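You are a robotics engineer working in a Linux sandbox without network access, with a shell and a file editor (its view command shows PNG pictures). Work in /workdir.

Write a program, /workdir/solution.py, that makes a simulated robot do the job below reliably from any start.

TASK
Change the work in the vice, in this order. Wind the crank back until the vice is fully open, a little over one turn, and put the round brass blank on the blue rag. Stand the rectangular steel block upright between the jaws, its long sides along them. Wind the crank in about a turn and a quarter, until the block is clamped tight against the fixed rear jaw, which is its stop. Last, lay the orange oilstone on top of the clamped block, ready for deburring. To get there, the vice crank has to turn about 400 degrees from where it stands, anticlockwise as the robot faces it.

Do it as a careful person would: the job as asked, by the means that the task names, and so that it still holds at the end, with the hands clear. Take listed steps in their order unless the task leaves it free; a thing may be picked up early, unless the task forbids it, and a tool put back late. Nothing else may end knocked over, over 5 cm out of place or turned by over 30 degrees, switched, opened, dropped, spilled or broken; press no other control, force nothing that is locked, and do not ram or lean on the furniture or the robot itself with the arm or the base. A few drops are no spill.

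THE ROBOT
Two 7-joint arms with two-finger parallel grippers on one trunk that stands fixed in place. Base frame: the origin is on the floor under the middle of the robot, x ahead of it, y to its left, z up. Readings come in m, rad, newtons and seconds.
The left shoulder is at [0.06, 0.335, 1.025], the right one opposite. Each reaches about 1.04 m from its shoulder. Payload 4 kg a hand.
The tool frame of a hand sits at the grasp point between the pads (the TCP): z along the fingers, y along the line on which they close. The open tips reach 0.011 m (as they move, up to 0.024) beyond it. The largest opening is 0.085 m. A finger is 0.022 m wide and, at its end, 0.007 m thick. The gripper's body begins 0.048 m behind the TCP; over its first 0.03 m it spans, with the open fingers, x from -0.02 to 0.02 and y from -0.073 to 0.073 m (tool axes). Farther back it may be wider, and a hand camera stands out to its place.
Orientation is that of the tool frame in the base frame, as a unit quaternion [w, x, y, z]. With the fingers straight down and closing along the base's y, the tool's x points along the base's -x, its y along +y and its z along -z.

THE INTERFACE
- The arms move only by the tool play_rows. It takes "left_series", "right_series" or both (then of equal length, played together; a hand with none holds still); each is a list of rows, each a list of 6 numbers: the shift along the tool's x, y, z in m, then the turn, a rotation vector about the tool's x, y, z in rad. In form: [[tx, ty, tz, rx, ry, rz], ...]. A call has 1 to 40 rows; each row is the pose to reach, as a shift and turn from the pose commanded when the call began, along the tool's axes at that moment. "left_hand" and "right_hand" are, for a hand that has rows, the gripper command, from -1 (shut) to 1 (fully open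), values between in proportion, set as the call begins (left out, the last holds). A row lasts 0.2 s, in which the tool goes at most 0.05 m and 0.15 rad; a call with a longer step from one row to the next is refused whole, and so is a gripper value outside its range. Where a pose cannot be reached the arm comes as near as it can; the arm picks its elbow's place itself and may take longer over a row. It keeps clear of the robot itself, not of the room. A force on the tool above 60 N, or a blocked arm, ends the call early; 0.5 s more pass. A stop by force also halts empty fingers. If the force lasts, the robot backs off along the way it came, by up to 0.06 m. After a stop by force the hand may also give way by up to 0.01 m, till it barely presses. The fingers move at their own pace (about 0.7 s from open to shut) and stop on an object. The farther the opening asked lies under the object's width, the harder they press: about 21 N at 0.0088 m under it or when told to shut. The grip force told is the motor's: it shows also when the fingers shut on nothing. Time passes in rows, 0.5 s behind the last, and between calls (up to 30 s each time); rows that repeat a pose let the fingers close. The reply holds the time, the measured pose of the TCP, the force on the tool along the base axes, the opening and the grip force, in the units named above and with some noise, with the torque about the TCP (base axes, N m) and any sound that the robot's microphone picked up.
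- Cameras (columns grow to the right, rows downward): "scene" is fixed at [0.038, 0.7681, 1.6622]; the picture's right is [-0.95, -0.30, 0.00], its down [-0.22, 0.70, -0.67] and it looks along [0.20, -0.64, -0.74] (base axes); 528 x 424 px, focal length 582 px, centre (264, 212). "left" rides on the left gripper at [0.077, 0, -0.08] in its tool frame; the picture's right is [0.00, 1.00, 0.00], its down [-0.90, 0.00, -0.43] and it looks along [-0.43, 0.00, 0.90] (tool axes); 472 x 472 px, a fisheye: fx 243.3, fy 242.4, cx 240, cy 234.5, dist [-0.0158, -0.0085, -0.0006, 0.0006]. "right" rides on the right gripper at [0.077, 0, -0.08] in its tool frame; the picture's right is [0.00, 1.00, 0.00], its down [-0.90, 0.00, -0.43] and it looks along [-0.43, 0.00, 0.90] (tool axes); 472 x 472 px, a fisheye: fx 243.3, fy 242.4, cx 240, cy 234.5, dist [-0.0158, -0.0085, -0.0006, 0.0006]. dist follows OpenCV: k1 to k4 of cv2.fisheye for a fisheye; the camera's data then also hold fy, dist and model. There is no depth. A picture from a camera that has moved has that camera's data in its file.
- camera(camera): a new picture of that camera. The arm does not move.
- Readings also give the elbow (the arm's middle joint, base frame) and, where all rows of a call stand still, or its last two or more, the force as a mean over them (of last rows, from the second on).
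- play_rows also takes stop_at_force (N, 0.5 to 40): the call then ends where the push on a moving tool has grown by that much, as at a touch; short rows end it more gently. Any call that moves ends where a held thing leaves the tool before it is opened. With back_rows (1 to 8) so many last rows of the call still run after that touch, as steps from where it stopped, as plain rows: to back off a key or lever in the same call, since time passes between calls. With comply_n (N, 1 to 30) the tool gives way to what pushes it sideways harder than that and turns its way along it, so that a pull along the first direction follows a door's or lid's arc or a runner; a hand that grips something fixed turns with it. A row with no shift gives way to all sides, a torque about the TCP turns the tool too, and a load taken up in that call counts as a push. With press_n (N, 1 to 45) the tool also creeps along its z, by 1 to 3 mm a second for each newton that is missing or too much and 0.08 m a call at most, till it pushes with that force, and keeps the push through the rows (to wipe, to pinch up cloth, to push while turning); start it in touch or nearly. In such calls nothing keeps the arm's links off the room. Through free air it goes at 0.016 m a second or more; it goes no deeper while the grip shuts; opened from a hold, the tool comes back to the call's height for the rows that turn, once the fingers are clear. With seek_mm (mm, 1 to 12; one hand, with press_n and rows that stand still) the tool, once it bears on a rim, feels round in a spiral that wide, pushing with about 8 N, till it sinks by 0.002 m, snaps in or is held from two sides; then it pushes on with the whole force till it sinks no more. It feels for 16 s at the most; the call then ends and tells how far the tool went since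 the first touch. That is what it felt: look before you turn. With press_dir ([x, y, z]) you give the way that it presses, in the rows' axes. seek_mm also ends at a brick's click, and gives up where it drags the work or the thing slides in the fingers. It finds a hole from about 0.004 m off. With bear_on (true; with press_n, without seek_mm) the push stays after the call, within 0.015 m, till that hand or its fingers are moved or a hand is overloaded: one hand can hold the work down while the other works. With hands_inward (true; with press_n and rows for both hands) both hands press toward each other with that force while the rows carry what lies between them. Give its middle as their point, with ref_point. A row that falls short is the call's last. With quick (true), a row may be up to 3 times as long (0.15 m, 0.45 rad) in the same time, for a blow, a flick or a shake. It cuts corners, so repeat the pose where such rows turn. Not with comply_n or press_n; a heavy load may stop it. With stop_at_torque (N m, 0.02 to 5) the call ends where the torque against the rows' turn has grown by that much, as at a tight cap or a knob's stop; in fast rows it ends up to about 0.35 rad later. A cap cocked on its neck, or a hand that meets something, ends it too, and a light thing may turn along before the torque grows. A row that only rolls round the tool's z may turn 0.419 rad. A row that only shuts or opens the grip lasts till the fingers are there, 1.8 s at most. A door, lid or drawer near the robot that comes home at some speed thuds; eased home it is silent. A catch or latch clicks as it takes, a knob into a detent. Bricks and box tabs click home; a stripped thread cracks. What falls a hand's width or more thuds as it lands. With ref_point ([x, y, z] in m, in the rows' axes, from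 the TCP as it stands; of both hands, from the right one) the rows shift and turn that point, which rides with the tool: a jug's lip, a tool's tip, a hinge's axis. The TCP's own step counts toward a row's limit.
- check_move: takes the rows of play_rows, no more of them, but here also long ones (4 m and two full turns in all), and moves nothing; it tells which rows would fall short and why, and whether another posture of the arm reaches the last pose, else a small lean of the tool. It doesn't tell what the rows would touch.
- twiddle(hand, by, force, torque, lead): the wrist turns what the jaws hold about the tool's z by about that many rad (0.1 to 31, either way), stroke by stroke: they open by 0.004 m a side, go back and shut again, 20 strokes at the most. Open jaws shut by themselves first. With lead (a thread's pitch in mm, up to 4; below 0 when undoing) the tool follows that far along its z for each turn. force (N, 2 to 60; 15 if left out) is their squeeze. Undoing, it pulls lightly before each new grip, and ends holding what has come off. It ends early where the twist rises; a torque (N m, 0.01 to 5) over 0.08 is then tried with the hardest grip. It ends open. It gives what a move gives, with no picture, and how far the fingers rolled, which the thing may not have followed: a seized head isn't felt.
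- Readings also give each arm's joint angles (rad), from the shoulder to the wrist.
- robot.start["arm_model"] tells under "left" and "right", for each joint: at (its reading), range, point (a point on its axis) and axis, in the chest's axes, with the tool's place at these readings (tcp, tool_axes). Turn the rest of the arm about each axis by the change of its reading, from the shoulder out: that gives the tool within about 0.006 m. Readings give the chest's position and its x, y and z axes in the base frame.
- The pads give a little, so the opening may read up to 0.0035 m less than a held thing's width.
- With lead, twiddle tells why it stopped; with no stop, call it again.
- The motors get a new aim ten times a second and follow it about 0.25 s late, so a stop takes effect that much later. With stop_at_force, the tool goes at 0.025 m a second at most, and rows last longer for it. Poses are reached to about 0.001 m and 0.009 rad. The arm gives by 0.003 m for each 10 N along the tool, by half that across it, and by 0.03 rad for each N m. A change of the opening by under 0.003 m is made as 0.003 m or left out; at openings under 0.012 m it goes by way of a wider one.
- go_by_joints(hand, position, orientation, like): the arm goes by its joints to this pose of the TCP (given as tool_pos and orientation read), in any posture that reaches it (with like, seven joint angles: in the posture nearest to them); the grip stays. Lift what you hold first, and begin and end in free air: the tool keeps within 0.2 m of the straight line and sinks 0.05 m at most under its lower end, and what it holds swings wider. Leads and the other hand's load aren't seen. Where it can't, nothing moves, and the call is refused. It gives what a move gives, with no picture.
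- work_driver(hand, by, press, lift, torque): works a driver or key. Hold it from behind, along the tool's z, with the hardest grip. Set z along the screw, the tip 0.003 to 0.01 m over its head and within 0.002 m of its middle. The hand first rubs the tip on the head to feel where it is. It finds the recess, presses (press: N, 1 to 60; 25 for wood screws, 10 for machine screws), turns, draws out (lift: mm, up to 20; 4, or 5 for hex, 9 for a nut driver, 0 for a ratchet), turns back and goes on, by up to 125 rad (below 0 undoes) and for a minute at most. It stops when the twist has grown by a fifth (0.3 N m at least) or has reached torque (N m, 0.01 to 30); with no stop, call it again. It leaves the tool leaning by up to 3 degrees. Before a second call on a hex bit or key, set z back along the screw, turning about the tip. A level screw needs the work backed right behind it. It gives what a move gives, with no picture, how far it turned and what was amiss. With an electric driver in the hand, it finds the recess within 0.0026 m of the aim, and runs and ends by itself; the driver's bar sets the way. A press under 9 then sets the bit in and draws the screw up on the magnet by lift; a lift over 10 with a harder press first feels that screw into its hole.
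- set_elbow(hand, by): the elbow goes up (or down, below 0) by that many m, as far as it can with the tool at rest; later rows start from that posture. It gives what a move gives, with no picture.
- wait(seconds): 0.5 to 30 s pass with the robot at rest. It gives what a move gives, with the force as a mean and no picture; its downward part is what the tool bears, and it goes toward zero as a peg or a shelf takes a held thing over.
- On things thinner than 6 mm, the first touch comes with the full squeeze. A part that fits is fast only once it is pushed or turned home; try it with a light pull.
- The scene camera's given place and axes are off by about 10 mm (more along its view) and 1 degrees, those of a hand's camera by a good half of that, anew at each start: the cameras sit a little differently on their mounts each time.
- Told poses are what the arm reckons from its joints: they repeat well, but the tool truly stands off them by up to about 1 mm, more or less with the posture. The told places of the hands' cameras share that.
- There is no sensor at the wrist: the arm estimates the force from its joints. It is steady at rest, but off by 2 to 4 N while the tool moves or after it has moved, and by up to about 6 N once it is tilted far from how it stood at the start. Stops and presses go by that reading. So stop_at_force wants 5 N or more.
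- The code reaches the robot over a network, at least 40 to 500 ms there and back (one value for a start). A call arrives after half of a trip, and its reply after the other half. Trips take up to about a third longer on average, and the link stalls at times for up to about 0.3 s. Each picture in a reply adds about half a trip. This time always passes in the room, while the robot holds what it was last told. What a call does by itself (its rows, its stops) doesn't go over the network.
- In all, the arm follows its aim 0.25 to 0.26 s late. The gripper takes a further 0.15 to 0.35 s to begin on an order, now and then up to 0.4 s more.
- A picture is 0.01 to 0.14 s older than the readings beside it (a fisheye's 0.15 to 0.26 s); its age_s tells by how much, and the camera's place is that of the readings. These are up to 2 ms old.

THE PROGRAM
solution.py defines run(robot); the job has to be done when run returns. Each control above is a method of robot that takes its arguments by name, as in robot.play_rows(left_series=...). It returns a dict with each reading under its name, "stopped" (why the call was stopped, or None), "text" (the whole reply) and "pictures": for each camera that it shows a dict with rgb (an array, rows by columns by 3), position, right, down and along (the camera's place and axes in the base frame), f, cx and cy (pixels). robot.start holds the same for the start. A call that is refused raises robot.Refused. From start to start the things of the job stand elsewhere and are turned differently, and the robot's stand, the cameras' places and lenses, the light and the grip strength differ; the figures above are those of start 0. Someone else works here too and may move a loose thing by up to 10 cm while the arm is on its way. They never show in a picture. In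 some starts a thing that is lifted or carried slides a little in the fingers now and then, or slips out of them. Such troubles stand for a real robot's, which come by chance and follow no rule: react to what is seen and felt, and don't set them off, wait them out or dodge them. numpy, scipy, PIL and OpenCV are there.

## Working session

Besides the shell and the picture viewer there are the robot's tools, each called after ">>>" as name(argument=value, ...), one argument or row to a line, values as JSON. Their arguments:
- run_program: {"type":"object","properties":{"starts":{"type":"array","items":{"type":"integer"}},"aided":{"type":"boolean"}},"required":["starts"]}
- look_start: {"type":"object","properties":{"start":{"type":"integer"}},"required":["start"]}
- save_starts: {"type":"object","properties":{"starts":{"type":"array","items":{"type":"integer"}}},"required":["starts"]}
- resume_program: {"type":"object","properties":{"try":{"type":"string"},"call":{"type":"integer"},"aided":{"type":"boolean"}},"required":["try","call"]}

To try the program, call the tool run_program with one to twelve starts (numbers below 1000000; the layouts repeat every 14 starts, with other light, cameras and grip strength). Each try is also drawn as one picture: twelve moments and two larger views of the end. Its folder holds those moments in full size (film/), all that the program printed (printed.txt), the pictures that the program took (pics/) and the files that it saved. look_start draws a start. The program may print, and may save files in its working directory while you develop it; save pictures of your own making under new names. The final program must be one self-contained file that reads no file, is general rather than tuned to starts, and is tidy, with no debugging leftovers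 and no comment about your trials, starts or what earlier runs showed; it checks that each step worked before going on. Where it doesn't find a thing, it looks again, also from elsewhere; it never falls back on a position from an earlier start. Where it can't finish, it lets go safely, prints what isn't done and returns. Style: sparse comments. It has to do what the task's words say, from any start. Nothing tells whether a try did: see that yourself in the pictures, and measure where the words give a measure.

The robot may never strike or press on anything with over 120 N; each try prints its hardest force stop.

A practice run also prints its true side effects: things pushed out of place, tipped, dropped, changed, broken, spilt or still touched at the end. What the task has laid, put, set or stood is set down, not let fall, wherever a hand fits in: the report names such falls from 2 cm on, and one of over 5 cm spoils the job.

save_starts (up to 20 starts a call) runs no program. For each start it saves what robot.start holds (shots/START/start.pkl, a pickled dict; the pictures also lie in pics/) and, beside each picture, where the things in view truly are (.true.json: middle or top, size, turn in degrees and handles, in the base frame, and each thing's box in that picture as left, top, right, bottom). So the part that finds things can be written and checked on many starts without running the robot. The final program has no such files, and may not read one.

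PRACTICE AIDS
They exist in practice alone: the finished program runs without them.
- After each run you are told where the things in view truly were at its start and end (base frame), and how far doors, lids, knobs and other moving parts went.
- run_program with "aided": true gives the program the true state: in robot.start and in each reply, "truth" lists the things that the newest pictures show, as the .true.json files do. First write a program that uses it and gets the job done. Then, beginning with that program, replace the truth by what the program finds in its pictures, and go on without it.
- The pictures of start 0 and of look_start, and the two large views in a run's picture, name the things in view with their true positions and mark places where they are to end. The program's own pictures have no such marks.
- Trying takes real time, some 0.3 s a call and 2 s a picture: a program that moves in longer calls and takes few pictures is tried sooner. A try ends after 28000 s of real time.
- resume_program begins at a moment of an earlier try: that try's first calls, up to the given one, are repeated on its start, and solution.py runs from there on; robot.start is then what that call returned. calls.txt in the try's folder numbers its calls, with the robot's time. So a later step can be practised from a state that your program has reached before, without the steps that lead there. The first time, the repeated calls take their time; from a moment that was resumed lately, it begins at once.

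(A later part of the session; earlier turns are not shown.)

```bash
cd /workdir && ls -la . src dev runs && cat src/a_geometry.py
```

```text
.:
total 36
drwxr-xr-x  8 agent agent 4096 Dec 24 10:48 .
drwxr-xr-x 22 root  root  4096 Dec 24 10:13 ..
drwxr-xr-x  2 agent agent 4096 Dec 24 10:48 dev
drwxr-xr-x  2 agent agent 4096 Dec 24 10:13 pics
drwxr-xr-x  7 agent agent 4096 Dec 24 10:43 runs
drwxr-xr-x 16 agent agent 4096 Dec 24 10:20 shots
-rw-r--r--  1 agent agent 3337 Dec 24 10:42 solution.py
drwxr-xr-x  2 agent agent 4096 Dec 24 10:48 src
drwxr-xr-x  3 agent agent 4096 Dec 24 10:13 start0

dev:
total 13420
drwxr-xr-x 2 agent agent    4096 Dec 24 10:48 .
drwxr-xr-x 8 agent agent    4096 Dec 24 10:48 ..
-rw-r--r-- 1 agent agent 4354334 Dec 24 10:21 all_left.png
-rw-r--r-- 1 agent agent 4273252 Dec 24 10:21 all_right.png
-rw-r--r-- 1 agent agent 3959540 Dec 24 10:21 all_scene.png
-rw-r--r-- 1 agent agent    2848 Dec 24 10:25 ba0.py
-rw-r--r-- 1 agent agent    2543 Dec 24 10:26 ba1.py
-rw-r--r-- 1 agent agent    2471 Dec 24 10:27 base.py
-rw-r--r-- 1 agent agent    1700 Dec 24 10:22 ex1.py
-rw-r--r-- 1 agent agent    2419 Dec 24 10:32 ex2.py
-rw-r--r-- 1 agent agent    1591 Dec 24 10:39 ex3.py
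-rw-r--r-- 1 agent agent     866 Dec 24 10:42 ex4.py
-rw-r--r-- 1 agent agent    1517 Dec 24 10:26 geo.py
-rw-r--r-- 1 agent agent    1226 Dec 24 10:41 kin0.py
-rw-r--r-- 1 agent agent 1077813 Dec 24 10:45 s.png
-rw-r--r-- 1 agent agent     605 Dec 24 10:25 sheet.py
-rw-r--r-- 1 agent agent    1944 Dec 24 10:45 sweep.py
-rw-r--r-- 1 agent agent     872 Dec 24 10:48 t_kin.py
-rw-r--r-- 1 agent agent    1606 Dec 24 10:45 tri.py
-rw-r--r-- 1 agent agent     435 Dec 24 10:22 truth.py

runs:
total 28
drwxr-xr-x 7 agent agent 4096 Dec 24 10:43 .
drwxr-xr-x 8 agent agent 4096 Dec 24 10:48 ..
drwxr-xr-x 4 agent agent 4096 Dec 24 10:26 002_start4
drwxr-xr-x 4 agent agent 4096 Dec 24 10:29 003_start4
drwxr-xr-x 4 agent agent 4096 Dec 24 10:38 004_start4
drwxr-xr-x 4 agent agent 4096 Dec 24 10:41 005_start4
drwxr-xr-x 4 agent agent 4096 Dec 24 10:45 006_start3

src:
total 20
drwxr-xr-x 2 agent agent  4096 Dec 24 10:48 .
drwxr-xr-x 8 agent agent  4096 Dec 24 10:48 ..
-rw-r--r-- 1 agent agent 10007 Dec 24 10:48 a_geometry.py
"""Change the work in a vice: open it, swap the blank for the block, clamp it, lay the oilstone on.

Poses are 4 x 4 matrices in the base frame. The vice's own frame has its origin on the bench under
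the middle of the open jaws, x along the screw away from the crank, y to the left and z up.
"""
from collections import namedtuple
from itertools import product

import cv2
import numpy as np
from scipy.spatial.transform import Rotation

HANDS = ("left", "right")

BLOCK = np.array([0.070, 0.040, 0.060])
STONE = np.array([0.100, 0.028, 0.024])
BLANK = np.array([0.040, 0.050, 0.040])
TIN = np.array([0.087, 0.087, 0.060])

BED = 0.045
JAW_TOP = 0.080
REAR_JAW = 0.023
PITCH = 0.005
CRANK_AXIS = 0.028
CRANK_RADIUS = 0.066
CRANK_GRIP = -0.174
CRANK_THICKNESS = 0.020
TURN_TO_OPEN = np.radians(400)
TURN_TO_CLAMP = np.radians(450)

# Boxes as (low corner, high corner) in the vice's frame.
BENCH = ((-0.105, -0.128, -0.800), (0.490, 0.700, 0.0))
FIXTURES = (
    ((0.160, 0.148, 0.0), (0.400, 0.392, 0.065)),      # cleaner: base and controls
    ((0.185, 0.150, 0.0), (0.400, 0.390, 0.175)),      # cleaner: tank
    ((0.200, 0.215, 0.0), (0.230, 0.325, 0.215)),      # cleaner: handle
    ((-0.035, 0.460, 0.0), (0.200, 0.660, 0.380)),     # height gauge
    ((0.355, -0.095, 0.405), (0.500, 0.365, 0.620)),   # control panel over the bench
    ((0.325, -0.065, 0.445), (0.360, 0.345, 0.505)),   # its buttons
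    ((0.485, -0.170, -0.800), (1.200, 1.200, 1.000)),  # the machine behind the bench
)


class Trouble(Exception):
    pass


def shift(x=0.0, y=0.0, z=0.0):
    pose = np.eye(4)
    pose[:3, 3] = x, y, z
    return pose


def turn(x=0.0, y=0.0, z=0.0):
    pose = np.eye(4)
    pose[:3, :3] = cv2.Rodrigues(np.array([x, y, z], float))[0]
    return pose


def nudge(six):
    return shift(*six[:3]) @ turn(*six[3:6])


def inv(pose):
    return np.linalg.inv(pose)


def apply(pose, points):
    return np.asarray(points) @ pose[:3, :3].T + pose[:3, 3]


def rotvec(matrix):
    return Rotation.from_matrix(matrix[:3, :3]).as_rotvec()


def heading(pose):
    return np.arctan2(pose[1, 0], pose[0, 0])


def wrap(angle, period=2 * np.pi):
    return (angle + period / 2) % period - period / 2


def unit(vectors):
    return vectors / (np.linalg.norm(vectors, axis=-1, keepdims=True) + 1e-12)


def apart(a, b):
    return np.linalg.norm(a[:3, 3] - b[:3, 3]), np.linalg.norm(rotvec(inv(a) @ b))


def line(a, b, step=0.03, roll=0.11):
    """Evenly spaced poses from a (left out) to b."""
    distance, angle = apart(a, b)
    count = int(max(1, np.ceil(distance / step), np.ceil(angle / roll)))
    way, swing = b[:3, 3] - a[:3, 3], rotvec(inv(a) @ b)
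    return [shift(*way * s) @ a @ turn(*swing * s) for s in np.arange(1, count + 1) / count]


DOWN = turn(y=np.pi)


class Solid(namedtuple("Solid", "pose size axis", defaults=(None,))):
    """A box, or a cylinder round its own axis of that number."""

    def at(self, pose):
        return self._replace(pose=pose)

    def distance(self, points):
        local = (points - self.pose[:3, 3]) @ self.pose[:3, :3]
        out = np.abs(local) - self.size / 2
        if self.axis is not None:
            a, b = (self.axis + 1) % 3, (self.axis + 2) % 3
            radial = np.hypot(local[..., a], local[..., b]) - self.size[a] / 2
            out = np.stack([radial, out[..., self.axis]], -1)
        return np.linalg.norm(np.maximum(out, 0), axis=-1) + np.minimum(out.max(-1), 0)

    def balls(self):
        """Points all over the solid, as balls without a radius."""
        points = np.array(list(product(*[np.linspace(-s, s, 5) / 2 for s in self.size])))
        points = points[self.at(np.eye(4)).distance(points) < 0.003]
        return np.c_[points, np.zeros(len(points))]

    def height(self):
        up = np.abs(self.pose[2, :3])
        if self.axis is None:
            return up @ self.size
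        along = min(up[self.axis], 1.0)
        return along * self.size[self.axis] + np.sqrt(1 - along ** 2) * self.size[self.axis - 1]


def box(frame, low, high, axis=None):
    low, high = np.array(low), np.array(high)
    return Solid(frame @ shift(*(low + high) / 2), high - low, axis)


def clearance(balls, solids):
    return np.min([solid.distance(balls[..., :3]) - balls[..., 3] for solid in solids], axis=(0, -1))


def placed(pose, balls):
    return np.c_[apply(pose, balls[:, :3]), balls[:, 3]]


def vice_solids(vice, travel):
    front = travel - REAR_JAW
    return [box(vice, (-0.091, -0.069, 0), (0.086, 0.069, 0.012)),
            box(vice, (-0.091, -0.040, 0), (0.072, 0.040, BED)),
            box(vice, (-0.104, -0.028, 0.005), (-0.082, 0.028, 0.054)),
            box(vice, (front - 0.034, -0.047, BED), (front, 0.047, JAW_TOP)),
            box(vice, (REAR_JAW, -0.047, BED), (0.070, 0.047, JAW_TOP))] + [
            box(vice @ shift(x, y), (-0.01, -0.01, 0), (0.01, 0.01, 0.026), 2)
            for x, y in product((-0.071, 0.071), (-0.056, 0.056))]


def crank_solids(vice, angle):
    crank = vice @ shift(z=CRANK_AXIS) @ turn(x=angle)
    half = CRANK_THICKNESS / 2
    return [box(crank @ shift(z=CRANK_RADIUS), (-0.202, -half, -half), (-0.144, half, half), 0),
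            box(crank, (-0.140, -0.009, -0.009), (-0.133, 0.009, CRANK_RADIUS + 0.009)),
            box(crank, (-0.133, -0.011, -0.011), (-0.104, 0.011, 0.011), 0)]


def fingertip(gap):
    """How far the tips reach beyond the TCP at this opening."""
    return np.sqrt(0.0572 ** 2 - (gap / 2 - 0.005) ** 2) - 0.032


def hand_balls(gap):
    """The gripper, its cameras and the wrist as balls (x, y, z, radius) in the tool frame."""
    half, tip = gap / 2, fingertip(gap)
    finger = [(x, half + 0.0035, tip - back, 0.0035)
              for x in (-0.0075, 0, 0.0075) for back in (0.0035, 0.012, 0.022)]
    for x in (-0.007, 0.007):
        finger += [(x, half + 0.007, tip - 0.033, 0.007), (x, half + 0.013, tip - 0.045, 0.009),
                   (x, half + 0.025, tip - 0.052, 0.007), (x, half / 2 + 0.042, tip / 2 - 0.064, 0.009),
                   (x, 0.058, -0.075, 0.010)]
    finger += [(0, 0.02, -0.068, 0.02), (0.06, 0.028, -0.15, 0.024)]
    body = [(0, 0, -0.068, 0.02), (0, 0, -0.11, 0.04), (-0.046, 0, -0.097, 0.02), (-0.046, 0, -0.115, 0.02),
            (0.083, 0, -0.088, 0.024), (0.06, 0, -0.15, 0.024)]
    body += [(0, 0, -back, 0.048) for back in (0.16, 0.2, 0.24, 0.28, 0.31)]
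    finger = np.array(finger)
    return np.vstack([finger, finger * (1, -1, 1, 1), body])


class Arm:
    def __init__(self, model, chest):
        self.zero = np.array(model["at"])
        self.points = apply(chest, model["point"])
        self.axes = unit(np.array(model["axis"]) @ chest[:3, :3].T)
        tool = shift(*model["tcp"])
        tool[:3, :3] = Rotation.from_matrix(np.array(model["tool_axes"]).T).as_matrix()
        self.tool = chest @ tool
        self.low, self.high = np.array(model["range"]).T + [[0.04], [-0.04]]
        self.low[3] += 0.2
        self.shoulder = self.points[1]
        chain = [self.shoulder, self.points[3], self.points[5], self.tool[:3, 3]]
        self.upper, self.fore, self.wrist = np.linalg.norm(np.diff(chain, axis=0), axis=1)

    def forward(self, q):
        """The tool's pose, and a point on each joint's axis with that axis."""
        rotation, offset = np.eye(3), np.zeros(3)
        points, axes = np.empty((7, 3)), np.empty((7, 3))
        for i, angle in enumerate(q - self.zero):
            points[i], axes[i] = rotation @ self.points[i] + offset, rotation @ self.axes[i]
            rotation = rotation @ cv2.Rodrigues(self.axes[i] * angle)[0]
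            offset = points[i] - rotation @ self.points[i]
        moved = shift(*offset)
        moved[:3, :3] = rotation
        return moved @ self.tool, points, axes

    def converge(self, q, goal, free=np.ones(7)):
        for _ in range(25):
            pose, points, axes = self.forward(q)
            error = np.r_[goal[:3, 3] - pose[:3, 3], rotvec(goal[:3, :3] @ pose[:3, :3].T)]
            if np.abs(error).max() < 3e-4:
                return q
            jacobian = np.vstack([np.cross(axes, pose[:3, 3] - points).T, axes.T]) * free
            change = jacobian.T @ np.linalg.solve(jacobian @ jacobian.T + 1e-5 * np.eye(6), error)
            q = q + change * min(1.0, 0.4 / np.abs(change).max())
        return None

    def allows(self, q):
        return q is not None and np.all(q > self.low) and np.all(q < self.high)

    def posture(self, goal):
        """The joint angles with the elbow straight up, or None."""
        x, y, z = goal[:3, 3] - self.wrist * goal[:3, 2] - self.shoulder
        reach = np.linalg.norm([x, y, z])
        cosine = (reach ** 2 - self.upper ** 2 - self.fore ** 2) / (2 * self.upper * self.fore)
        if not -0.82 < cosine < 0.99:
            return None
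        bend = np.arccos(cosine)
        lean = np.arctan2(np.hypot(x, y), z) - np.arcsin(self.fore * np.sin(bend) / reach)
        q = np.array([np.sign(self.axes[0, 2]) * np.arctan2(y, x), lean, 0, bend, 0, np.pi - lean - bend, 0])
        pose, _, axes = self.forward(q)
        q[6] = np.arctan2(np.cross(pose[:3, 0], goal[:3, 0]) @ axes[6], pose[:3, 0] @ goal[:3, 0])
        q = self.converge(q, goal, np.array([1, 1, 0, 1, 1, 1, 1]))
        if q is not None:
            q[6] = wrap(q[6])
        return q if self.allows(q) else None

    def track(self, q, poses):
        """The postures in which the arm would follow these poses, or None if it can't."""
        postures = []
        for pose in poses:
            q = self.converge(q, pose)
            if not self.allows(q):
                return None
            postures.append(q)
        return postures

    def link_balls(self, q):
        points = self.forward(q)[1]
        centres = np.vstack([np.linspace(points[5], points[3], 8), (points[3] + points[1]) / 2])
        return np.c_[centres, np.full(len(centres), 0.05)]

    def balls(self, q, gap):
        return np.vstack([placed(self.forward(q)[0], hand_balls(gap)), self.link_balls(q)])
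```

```bash
cd /workdir && cat dev/base.py dev/truth.py dev/ba0.py dev/geo.py dev/sheet.py; cat dev/ex4.py
```

```text
import pickle
import numpy as np
from scipy.spatial.transform import Rotation as Rot

def rotz(a):
    c, s = np.cos(a), np.sin(a)
    return np.array([[c, -s, 0], [s, c, 0], [0, 0, 1.0]])
def rv(v):
    return Rot.from_rotvec(v).as_matrix()
DOWN = np.diag([-1.0, 1.0, -1.0])
def down(yaw):
    return rotz(yaw) @ DOWN

class Bot:
    def __init__(self, robot):
        self.r = robot
        self.last = robot.start
        self.cmd = {h: self.pose(h) for h in ('left', 'right')}
        self.n = 0
    def pose(self, h):
        q = self.last[h + '_orientation']
        return np.array(self.last[h + '_tool_pos'], float), Rot.from_quat([*q[1:], q[0]]).as_matrix()
    def upd(self, rep):
        self.last = {**self.last, **rep}
        return rep
    def play(self, h, poses, grip=None, **kw):
        p0, R0 = self.cmd[h]
        rows = [[*map(float, R0.T @ (p - p0)), *map(float, Rot.from_matrix(R0.T @ R).as_rotvec())] for p, R in poses]
        a = {h + '_series': rows, **kw}
        if grip is not None:
            a[h + '_hand'] = grip
        rep = self.upd(self.r.play_rows(**a))
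        self.cmd[h] = poses[-1]
        if rep['stopped'] or np.linalg.norm(self.pose(h)[0] - poses[-1][0]) > 0.008:
            print('STOP', rep['stopped'], [l for l in rep['text'].split('\n') if 'reach' in l])
            self.cmd[h] = self.pose(h)
        return rep
    def move(self, h, p, R=None, step=0.035, turn=0.13, hold=1, **kw):
        p0, R0 = self.cmd[h]
        R = R0 if R is None else R
        p = np.array(p, float)
        w = Rot.from_matrix(R @ R0.T).as_rotvec()
        n = int(max(1, np.ceil(np.linalg.norm(p - p0) / step), np.ceil(np.linalg.norm(w) / turn)))
        poses = [(p0 + (p - p0) * k / n, rv(w * k / n) @ R0) for k in range(1, n + 1)]
        poses += [poses[-1]] * hold
        for i in range(0, len(poses), 40):
            rep = self.play(h, poses[i:i + 40], **kw)
            if rep['stopped']:
                break
        return rep
    def shot(self, h, tag=''):
        rep = self.upd(self.r.camera(camera=h))
        d = dict(pic=rep['pictures'][h], cam=h, tag=tag, truth=rep.get('truth'))
        if h != 'scene':
            d['pose'] = self.pose(h)
            d['gap'] = self.last[h + '_finger_gap']
        pickle.dump(d, open('shot%03d.pkl' % self.n, 'wb'))
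        self.n += 1
        return rep
def truth(rep):
    t = rep['truth']
    if isinstance(t, dict):
        t = t['things']
    return {x['name']: x for x in t}
import json, numpy as np
def things(s):
    th={}
    for c in ['scene','right','left']:
        for t in json.load(open(f'/workdir/shots/{s}/pics/000_{c}.true.json'))['things']:
            th[t['name']]=t
    return th
def vice_frame(s):
    th=things(s%14); j=th['vice jaws']; a=np.radians(j['yaw']+90)
    R=np.array([[np.cos(a),-np.sin(a),0],[np.sin(a),np.cos(a),0],[0,0,1]])
    return R,np.array([j['top'][0],j['top'][1],0.86])
import pickle,glob,cv2,numpy as np,sys
from scipy.spatial.transform import Rotation as Rot
from scipy.optimize import least_squares
def load(run):
    return [pickle.load(open(f,'rb')) for f in sorted(glob.glob(f'{run}/shot*.pkl'))]
class Cam:
    def __init__(s,pic,fix=None):
        s.pic=pic;s.rgb=pic['rgb'];s.p0=np.array(pic['position']);R=np.array([pic['right'],pic['down'],pic['along']]).T
        u,_,vt=np.linalg.svd(R);s.R0=u@vt
        s.f=np.array([pic['f'],pic.get('fy',pic['f'])]);s.c=np.array([pic['cx'],pic['cy']]);s.k=np.array(pic['dist'])
        s.set(np.zeros(6) if fix is None else fix)
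    def set(s,x):
        s.p=s.p0+s.R0@x[:3];s.R=s.R0@Rot.from_rotvec(x[3:6]).as_matrix()
    def proj(s,P):
        q=(P-s.p)@s.R;r=np.hypot(q[...,0],q[...,1])+1e-12;t=np.arctan2(r,q[...,2]);t2=t*t;k=s.k
        d=t*(1+t2*(k[0]+t2*(k[1]+t2*(k[2]+t2*k[3]))))
        return q[...,:2]*(d/r)[...,None]*s.f+s.c
    def local(s,uv):
        m=(np.array(uv,float)-s.c)/s.f;d=np.linalg.norm(m,axis=-1)+1e-12;t=d.copy();k=s.k
        for _ in range(8):
            t2=t*t;t=d/(1+t2*(k[0]+t2*(k[1]+t2*(k[2]+t2*k[3]))))
        return np.concatenate([m*(np.sin(t)/d)[...,None],np.cos(t)[...,None]],-1)
    def ray(s,uv): return s.local(uv)@s.R.T
    def onz(s,uv,z):
        d=s.ray(uv);return s.p+d*((z-s.p[2])/d[...,2])[...,None]
if __name__=='__main__':
    S=load(sys.argv[1])
    for s in S:
        p,R=s['pose'];c=Cam(s['pic']);print(np.round(R.T@(c.p-p),4),np.round(Rot.from_matrix(R.T@c.R).as_rotvec(),4))
    cams=[Cam(s['pic']) for s in S]
    sift=cv2.SIFT_create(contrastThreshold=0.015)
    F=[]
    for c in cams:
        g=cv2.cvtColor(c.rgb,cv2.COLOR_RGB2GRAY);m=np.zeros_like(g);cv2.circle(m,(240,235),250,255,-1);m[370:]=0;m[265:,:160]=0;m[265:,315:]=0
        k,d=sift.detectAndCompute(g,m);F.append((c.local(np.array([x.pt for x in k])),d))
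    M=[]
    bf=cv2.BFMatcher()
    for i in range(len(cams)):
        for j in range(i):
            if np.linalg.norm(cams[i].p-cams[j].p)<0.03: continue
            for a,b in bf.knnMatch(F[i][1],F[j][1],k=2):
                if a.distance<0.72*b.distance: M.append((i,j,*F[i][0][a.queryIdx],*F[j][0][a.trainIdx]))
    M=np.array(M);I=M[:,0].astype(int);J=M[:,1].astype(int);print(len(M))
    def res(x):
        for c in cams:c.set(x)
        P=np.array([c.p for c in cams]);R=np.array([c.R for c in cams])
        a=np.einsum('nij,nj->ni',R[I],M[:,2:5]);b=np.einsum('nij,nj->ni',R[J],M[:,5:8]);t=P[I]-P[J];t/=np.linalg.norm(t,axis=1)[:,None]
        n1=np.cross(t,a);n2=np.cross(t,b)
        return 243*np.sum(n1*b,1)/np.sqrt(np.sum(n1**2,1)+np.sum(n2**2,1))
    x=np.zeros(6)
    for fs in [3,1,0.5]:
        r=least_squares(res,x,loss='cauchy',f_scale=fs,x_scale=0.01);x=r.x;print(np.round(x,5),np.median(abs(r.fun)),np.mean(abs(r.fun)<1))
    np.save(sys.argv[1]+'/fix.npy',x)
from ba0 import *
from truth import *
RT=np.array([[0,-0.903,-0.4297],[1,0,0],[0,-0.4297,0.903]])
def cams_of(run,x):
    S=load(run);out=[]
    for s in S:
        c=Cam(s['pic']);c.p0=s['pose'][0]+c.R0@RT.T@np.array([0.077,0,-0.08]);c.c=c.c-x[6];c.set(x);out.append(c)
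    return out
def ortho(c,Rv,o,z,ur,vr,res):
    U,V=np.meshgrid(np.arange(*ur,res),np.arange(*vr,res),indexing='ij')
    P=np.stack([U,V,np.full_like(U,z)],-1)@Rv.T+o
    uv=c.proj(P).astype(np.float32)
    return cv2.remap(c.rgb,uv[...,0],uv[...,1],cv2.INTER_CUBIC)
def grid(im,ur,vr,res,step=0.01):
    im=im.copy()
    for u in np.arange(np.ceil(ur[0]/step)*step,ur[1],step):
        y=int(round((u-ur[0])/res));cv2.line(im,(0,y),(8,y),(255,255,0));cv2.putText(im,'%d'%round(u*1000),(9,y+4),0,0.35,(255,255,0))
        for v in np.arange(np.ceil(vr[0]/step)*step,vr[1],step):
            cv2.circle(im,(int(round((v-vr[0])/res)),y),1,(255,0,0),-1)
    for v in np.arange(np.ceil(vr[0]/step)*step,vr[1],step):
        x=int(round((v-vr[0])/res));cv2.putText(im,'%d'%round(v*1000),(x-8,12),0,0.35,(255,255,0))
    return im
if __name__=='__main__':
    cams=cams_of('../runs/002_start4',np.load('../runs/002_start4/fix1.npy'));Rv,o=vice_frame(4)
    ur=(-0.21,0.10);vr=(-0.08,0.08);res=0.0003
    ims=[]
    for z,ks in [(0.012,[2,3,5,13]),(0.045,[0,1,5,13]),(0.08,[0,1,2,3,5,13])]:
        ims.append(grid(np.mean([ortho(cams[k],Rv,o,z,ur,vr,res) for k in ks],0).astype(np.uint8),ur,vr,res))
    cv2.imwrite('s.png',np.hstack(ims)[...,::-1])
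import sys,cv2,numpy as np,glob
def sheet(files,out,cols=4,size=None):
    ims=[cv2.imread(f) for f in files]
    h,w=ims[0].shape[:2]
    if size: w,h=size,int(h*size/w)
    ims=[cv2.resize(i,(w,h),interpolation=cv2.INTER_AREA if w<i.shape[1] else cv2.INTER_CUBIC) for i in ims]
    for k,i in enumerate(ims): cv2.putText(i,str(k),(5,25),0,0.8,(0,255,255),2)
    while len(ims)%cols: ims.append(np.zeros_like(ims[0]))
    cv2.imwrite(out,np.vstack([np.hstack(ims[r:r+cols]) for r in range(0,len(ims),cols)]))
if __name__=='__main__':
    sheet(sys.argv[4:],sys.argv[1],int(sys.argv[2]),int(sys.argv[3]))
def run(robot):
    b = Bot(robot)
    th = truth(robot.start)
    j = th['vice jaws']
    Rv = rotz(np.radians(j['yaw'] + 90)); o = np.array([*j['top'][:2], 0.86])
    b.move('left', [0.25, 0.45, 1.2], down(-0.5))
    h = 'right'
    for u, v, z, yaw, pitch in [(0.0, 0.0, 0.22, 0, 0), (0.1, 0.0, 0.22, 0, 0), (0.18, 0.0, 0.22, 0, 0), (0.18, -0.08, 0.22, 0, 0), (0.18, 0.07, 0.23, 0, 0), (0.25, -0.02, 0.2, 0, -0.2),
                                (0.15, 0.0, 0.25, -0.8, 0), (0.15, 0.0, 0.25, 0.8, 0),
                                (0.12, 0.0, 0.30, 0, -0.7), (0.12, -0.12, 0.33, 0.3, -0.8), (0.12, 0.1, 0.33, -0.3, -0.8), (0.1, 0.05, 0.42, 0, -1.0), (0.1, -0.08, 0.42, 0.2, -1.0), (0.1, -0.15, 0.33, -0.9, -0.6)]:
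        b.move(h, o + Rv @ [u, v, z], Rv @ rotz(yaw) @ rv([0, pitch, 0]) @ DOWN, hold=2)
        b.shot(h)
    print(b.last[h + '_joint angles'])
```

```bash
cd /workdir && ls runs/002_start4 runs/002_start4/pics | head -60; python3 dev/sheet.py dev/s.png 4 472 $(ls runs/002_start4/pics/*right.png | head -12); cat shots/0/pics/000_scene.true.json | head -c 3500
```

```text
runs/002_start4:
calls.txt
film
film.png
fix.npy
fix0.npy
fix1.npy
fixNone.npy
pics
printed.txt
shot000.pkl
shot001.pkl
shot002.pkl
shot003.pkl
shot004.pkl
shot005.pkl
shot006.pkl
shot007.pkl
shot008.pkl
shot009.pkl
shot010.pkl
shot011.pkl
shot012.pkl
shot013.pkl
shot014.pkl
shot015.pkl
shot016.pkl
shot017.pkl
shot018.pkl
shot019.pkl
solution.py

runs/002_start4/pics:
000_left.json
000_left.png
000_right.json
000_right.png
000_scene.json
000_scene.png
005_right.json
005_right.png
008_right.json
008_right.png
010_right.json
010_right.png
013_right.json
013_right.png
015_right.json
015_right.png
018_right.json
018_right.png
020_right.json
020_right.png
022_right.json
022_right.png
024_right.json
024_right.png
027_right.json
027_right.png
029_right.json
{"time_s": 0.0, "things": [{"name": "vice crank", "centre": [0.242, 0.154, 0.907], "handles": [[0.18, 0.128, 0.939]], "moves": "turns", "axis": [1.0, 0.0, 0.0], "pivot": [0.246, 0.17, 0.888], "now": 399.6, "shut_open": [0.0, 3312.0], "box": [220, 201, 307, 254]}, {"name": "short brass blank", "centre": [0.355, 0.193, 0.925], "size": [0.04, 0.04, 0.05], "yaw": 180.0, "tilt": 90, "foot_top_z": [0.901, 0.948], "box": [168, 205, 199, 243]}, {"name": "blue rag", "centre": [0.366, 0.43, 0.863], "corners": [[0.475, 0.341, 0.864], [0.458, 0.536, 0.863], [0.259, 0.521, 0.863], [0.279, 0.323, 0.866]], "top_z": 0.871, "own_corners": [[0.259, 0.521, 0.863], [0.279,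 0.323, 0.866], [0.475, 0.341, 0.864], [0.458, 0.536, 0.863]], "lies_open": 1.0, "box": [27, 297, 202, 424]}, {"name": "milled steel block", "centre": [0.352, 0.28, 0.89], "size": [0.07, 0.04, 0.06], "yaw": 79.0, "tilt": 0, "foot_top_z": [0.86, 0.92], "box": [142, 246, 192, 308]}, {"name": "vice jaws", "top": [0.352, 0.17, 0.905], "size": [0.08, 0.046], "yaw": -90.0}, {"name": "oilstone", "centre": [0.429, 0.069, 0.872], "size": [0.1, 0.028, 0.024], "yaw": 0.0, "tilt": 0, "foot_top_z": [0.86, 0.884], "box": [149, 172, 204, 201]}, {"name": "gauge lever", "centre": [0.36, 0.676, 1.157], "handles": [[0.332, 0.671, 1.176]], "moves": "turns", "axis": [0.0, -1.0, 0.0], "pivot": [0.415, 0.689, 1.12], "now": 0.0, "shut_open": [0.0, 70.0]}, {"name": "gauge on button", "centre": [0.381, 0.712, 1.093], "handles": [[0.376, 0.712, 1.093]], "moves": "slides", "axis": [1.0, 0.0, 0.0], "now": -0.0, "shut_open": [0.0, 0.004]}, {"name": "gauge probe", "centre": [0.415, 0.73, 1.055], "moves": "slides", "axis": [0.0, 0.0, -1.0], "now": 0.0, "shut_open": [0.0, 0.105]}, {"name": "gauge zero button", "centre": [0.381, 0.748, 1.093], "handles": [[0.376, 0.748, 1.093]], "moves": "slides", "axis": [1.0, 0.0, 0.0], "now": -0.0, "shut_open": [0.0, 0.004]}, {"name": "vice jaw", "centre": [0.317, 0.17, 0.922], "moves": "slides", "axis": [1.0, 0.0, 0.0], "now": 0.0056, "shut_open": [-0.002, 0.046], "box": [190, 190, 229, 246]}, {"name": "cleaner timer", "centre": [0.515, 0.488, 0.9], "handles": [[0.509, 0.488, 0.9]], "moves": "turns", "axis": [1.0, 0.0, 0.0], "pivot": [0.528, 0.488, 0.9], "now": -45.0, "shut_open": [-45.0, 45.0], "box": [0, 349, 19, 366]}, {"name": "cleaner power switch", "centre": [0.517, 0.536, 0.898], "handles": [[0.508, 0.536, 0.894]], "moves": "turns", "axis": [0.0, 1.0, 0.0], "pivot":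 [0.528, 0.536, 0.902], "now": -22.0, "shut_open": [-22.0, 22.0]}, {"name": "cleaner lid", "centre": [0.634, 0.44, 1.031], "handles": [[0.565, 0.44, 1.065]], "moves": "turns", "axis": [0.0, 1.0, 0.0], "pivot": [0.744, 0.44, 1.03], "now": -0.0, "shut_open": [0.0, 104.0]}, {"name": "height gauge", "centre": [0.44, 0.73, 1.047], "size": [0.17, 0.22, 0.375], "yaw": -90.0, "tilt": 0, "foot_top_z": [0.86, 1.235]}, {"name": "cleaner start button", "centre": [0.522, 0.378, 0.902], "handles": [[0.516, 0.378, 0.902]], "moves": "slides", "axis": [1.0, 0.0, 0.0], "now": -0.0, "shut_open": [0.0, 0.004], "box": [35, 288, 47, 302]}]}
```

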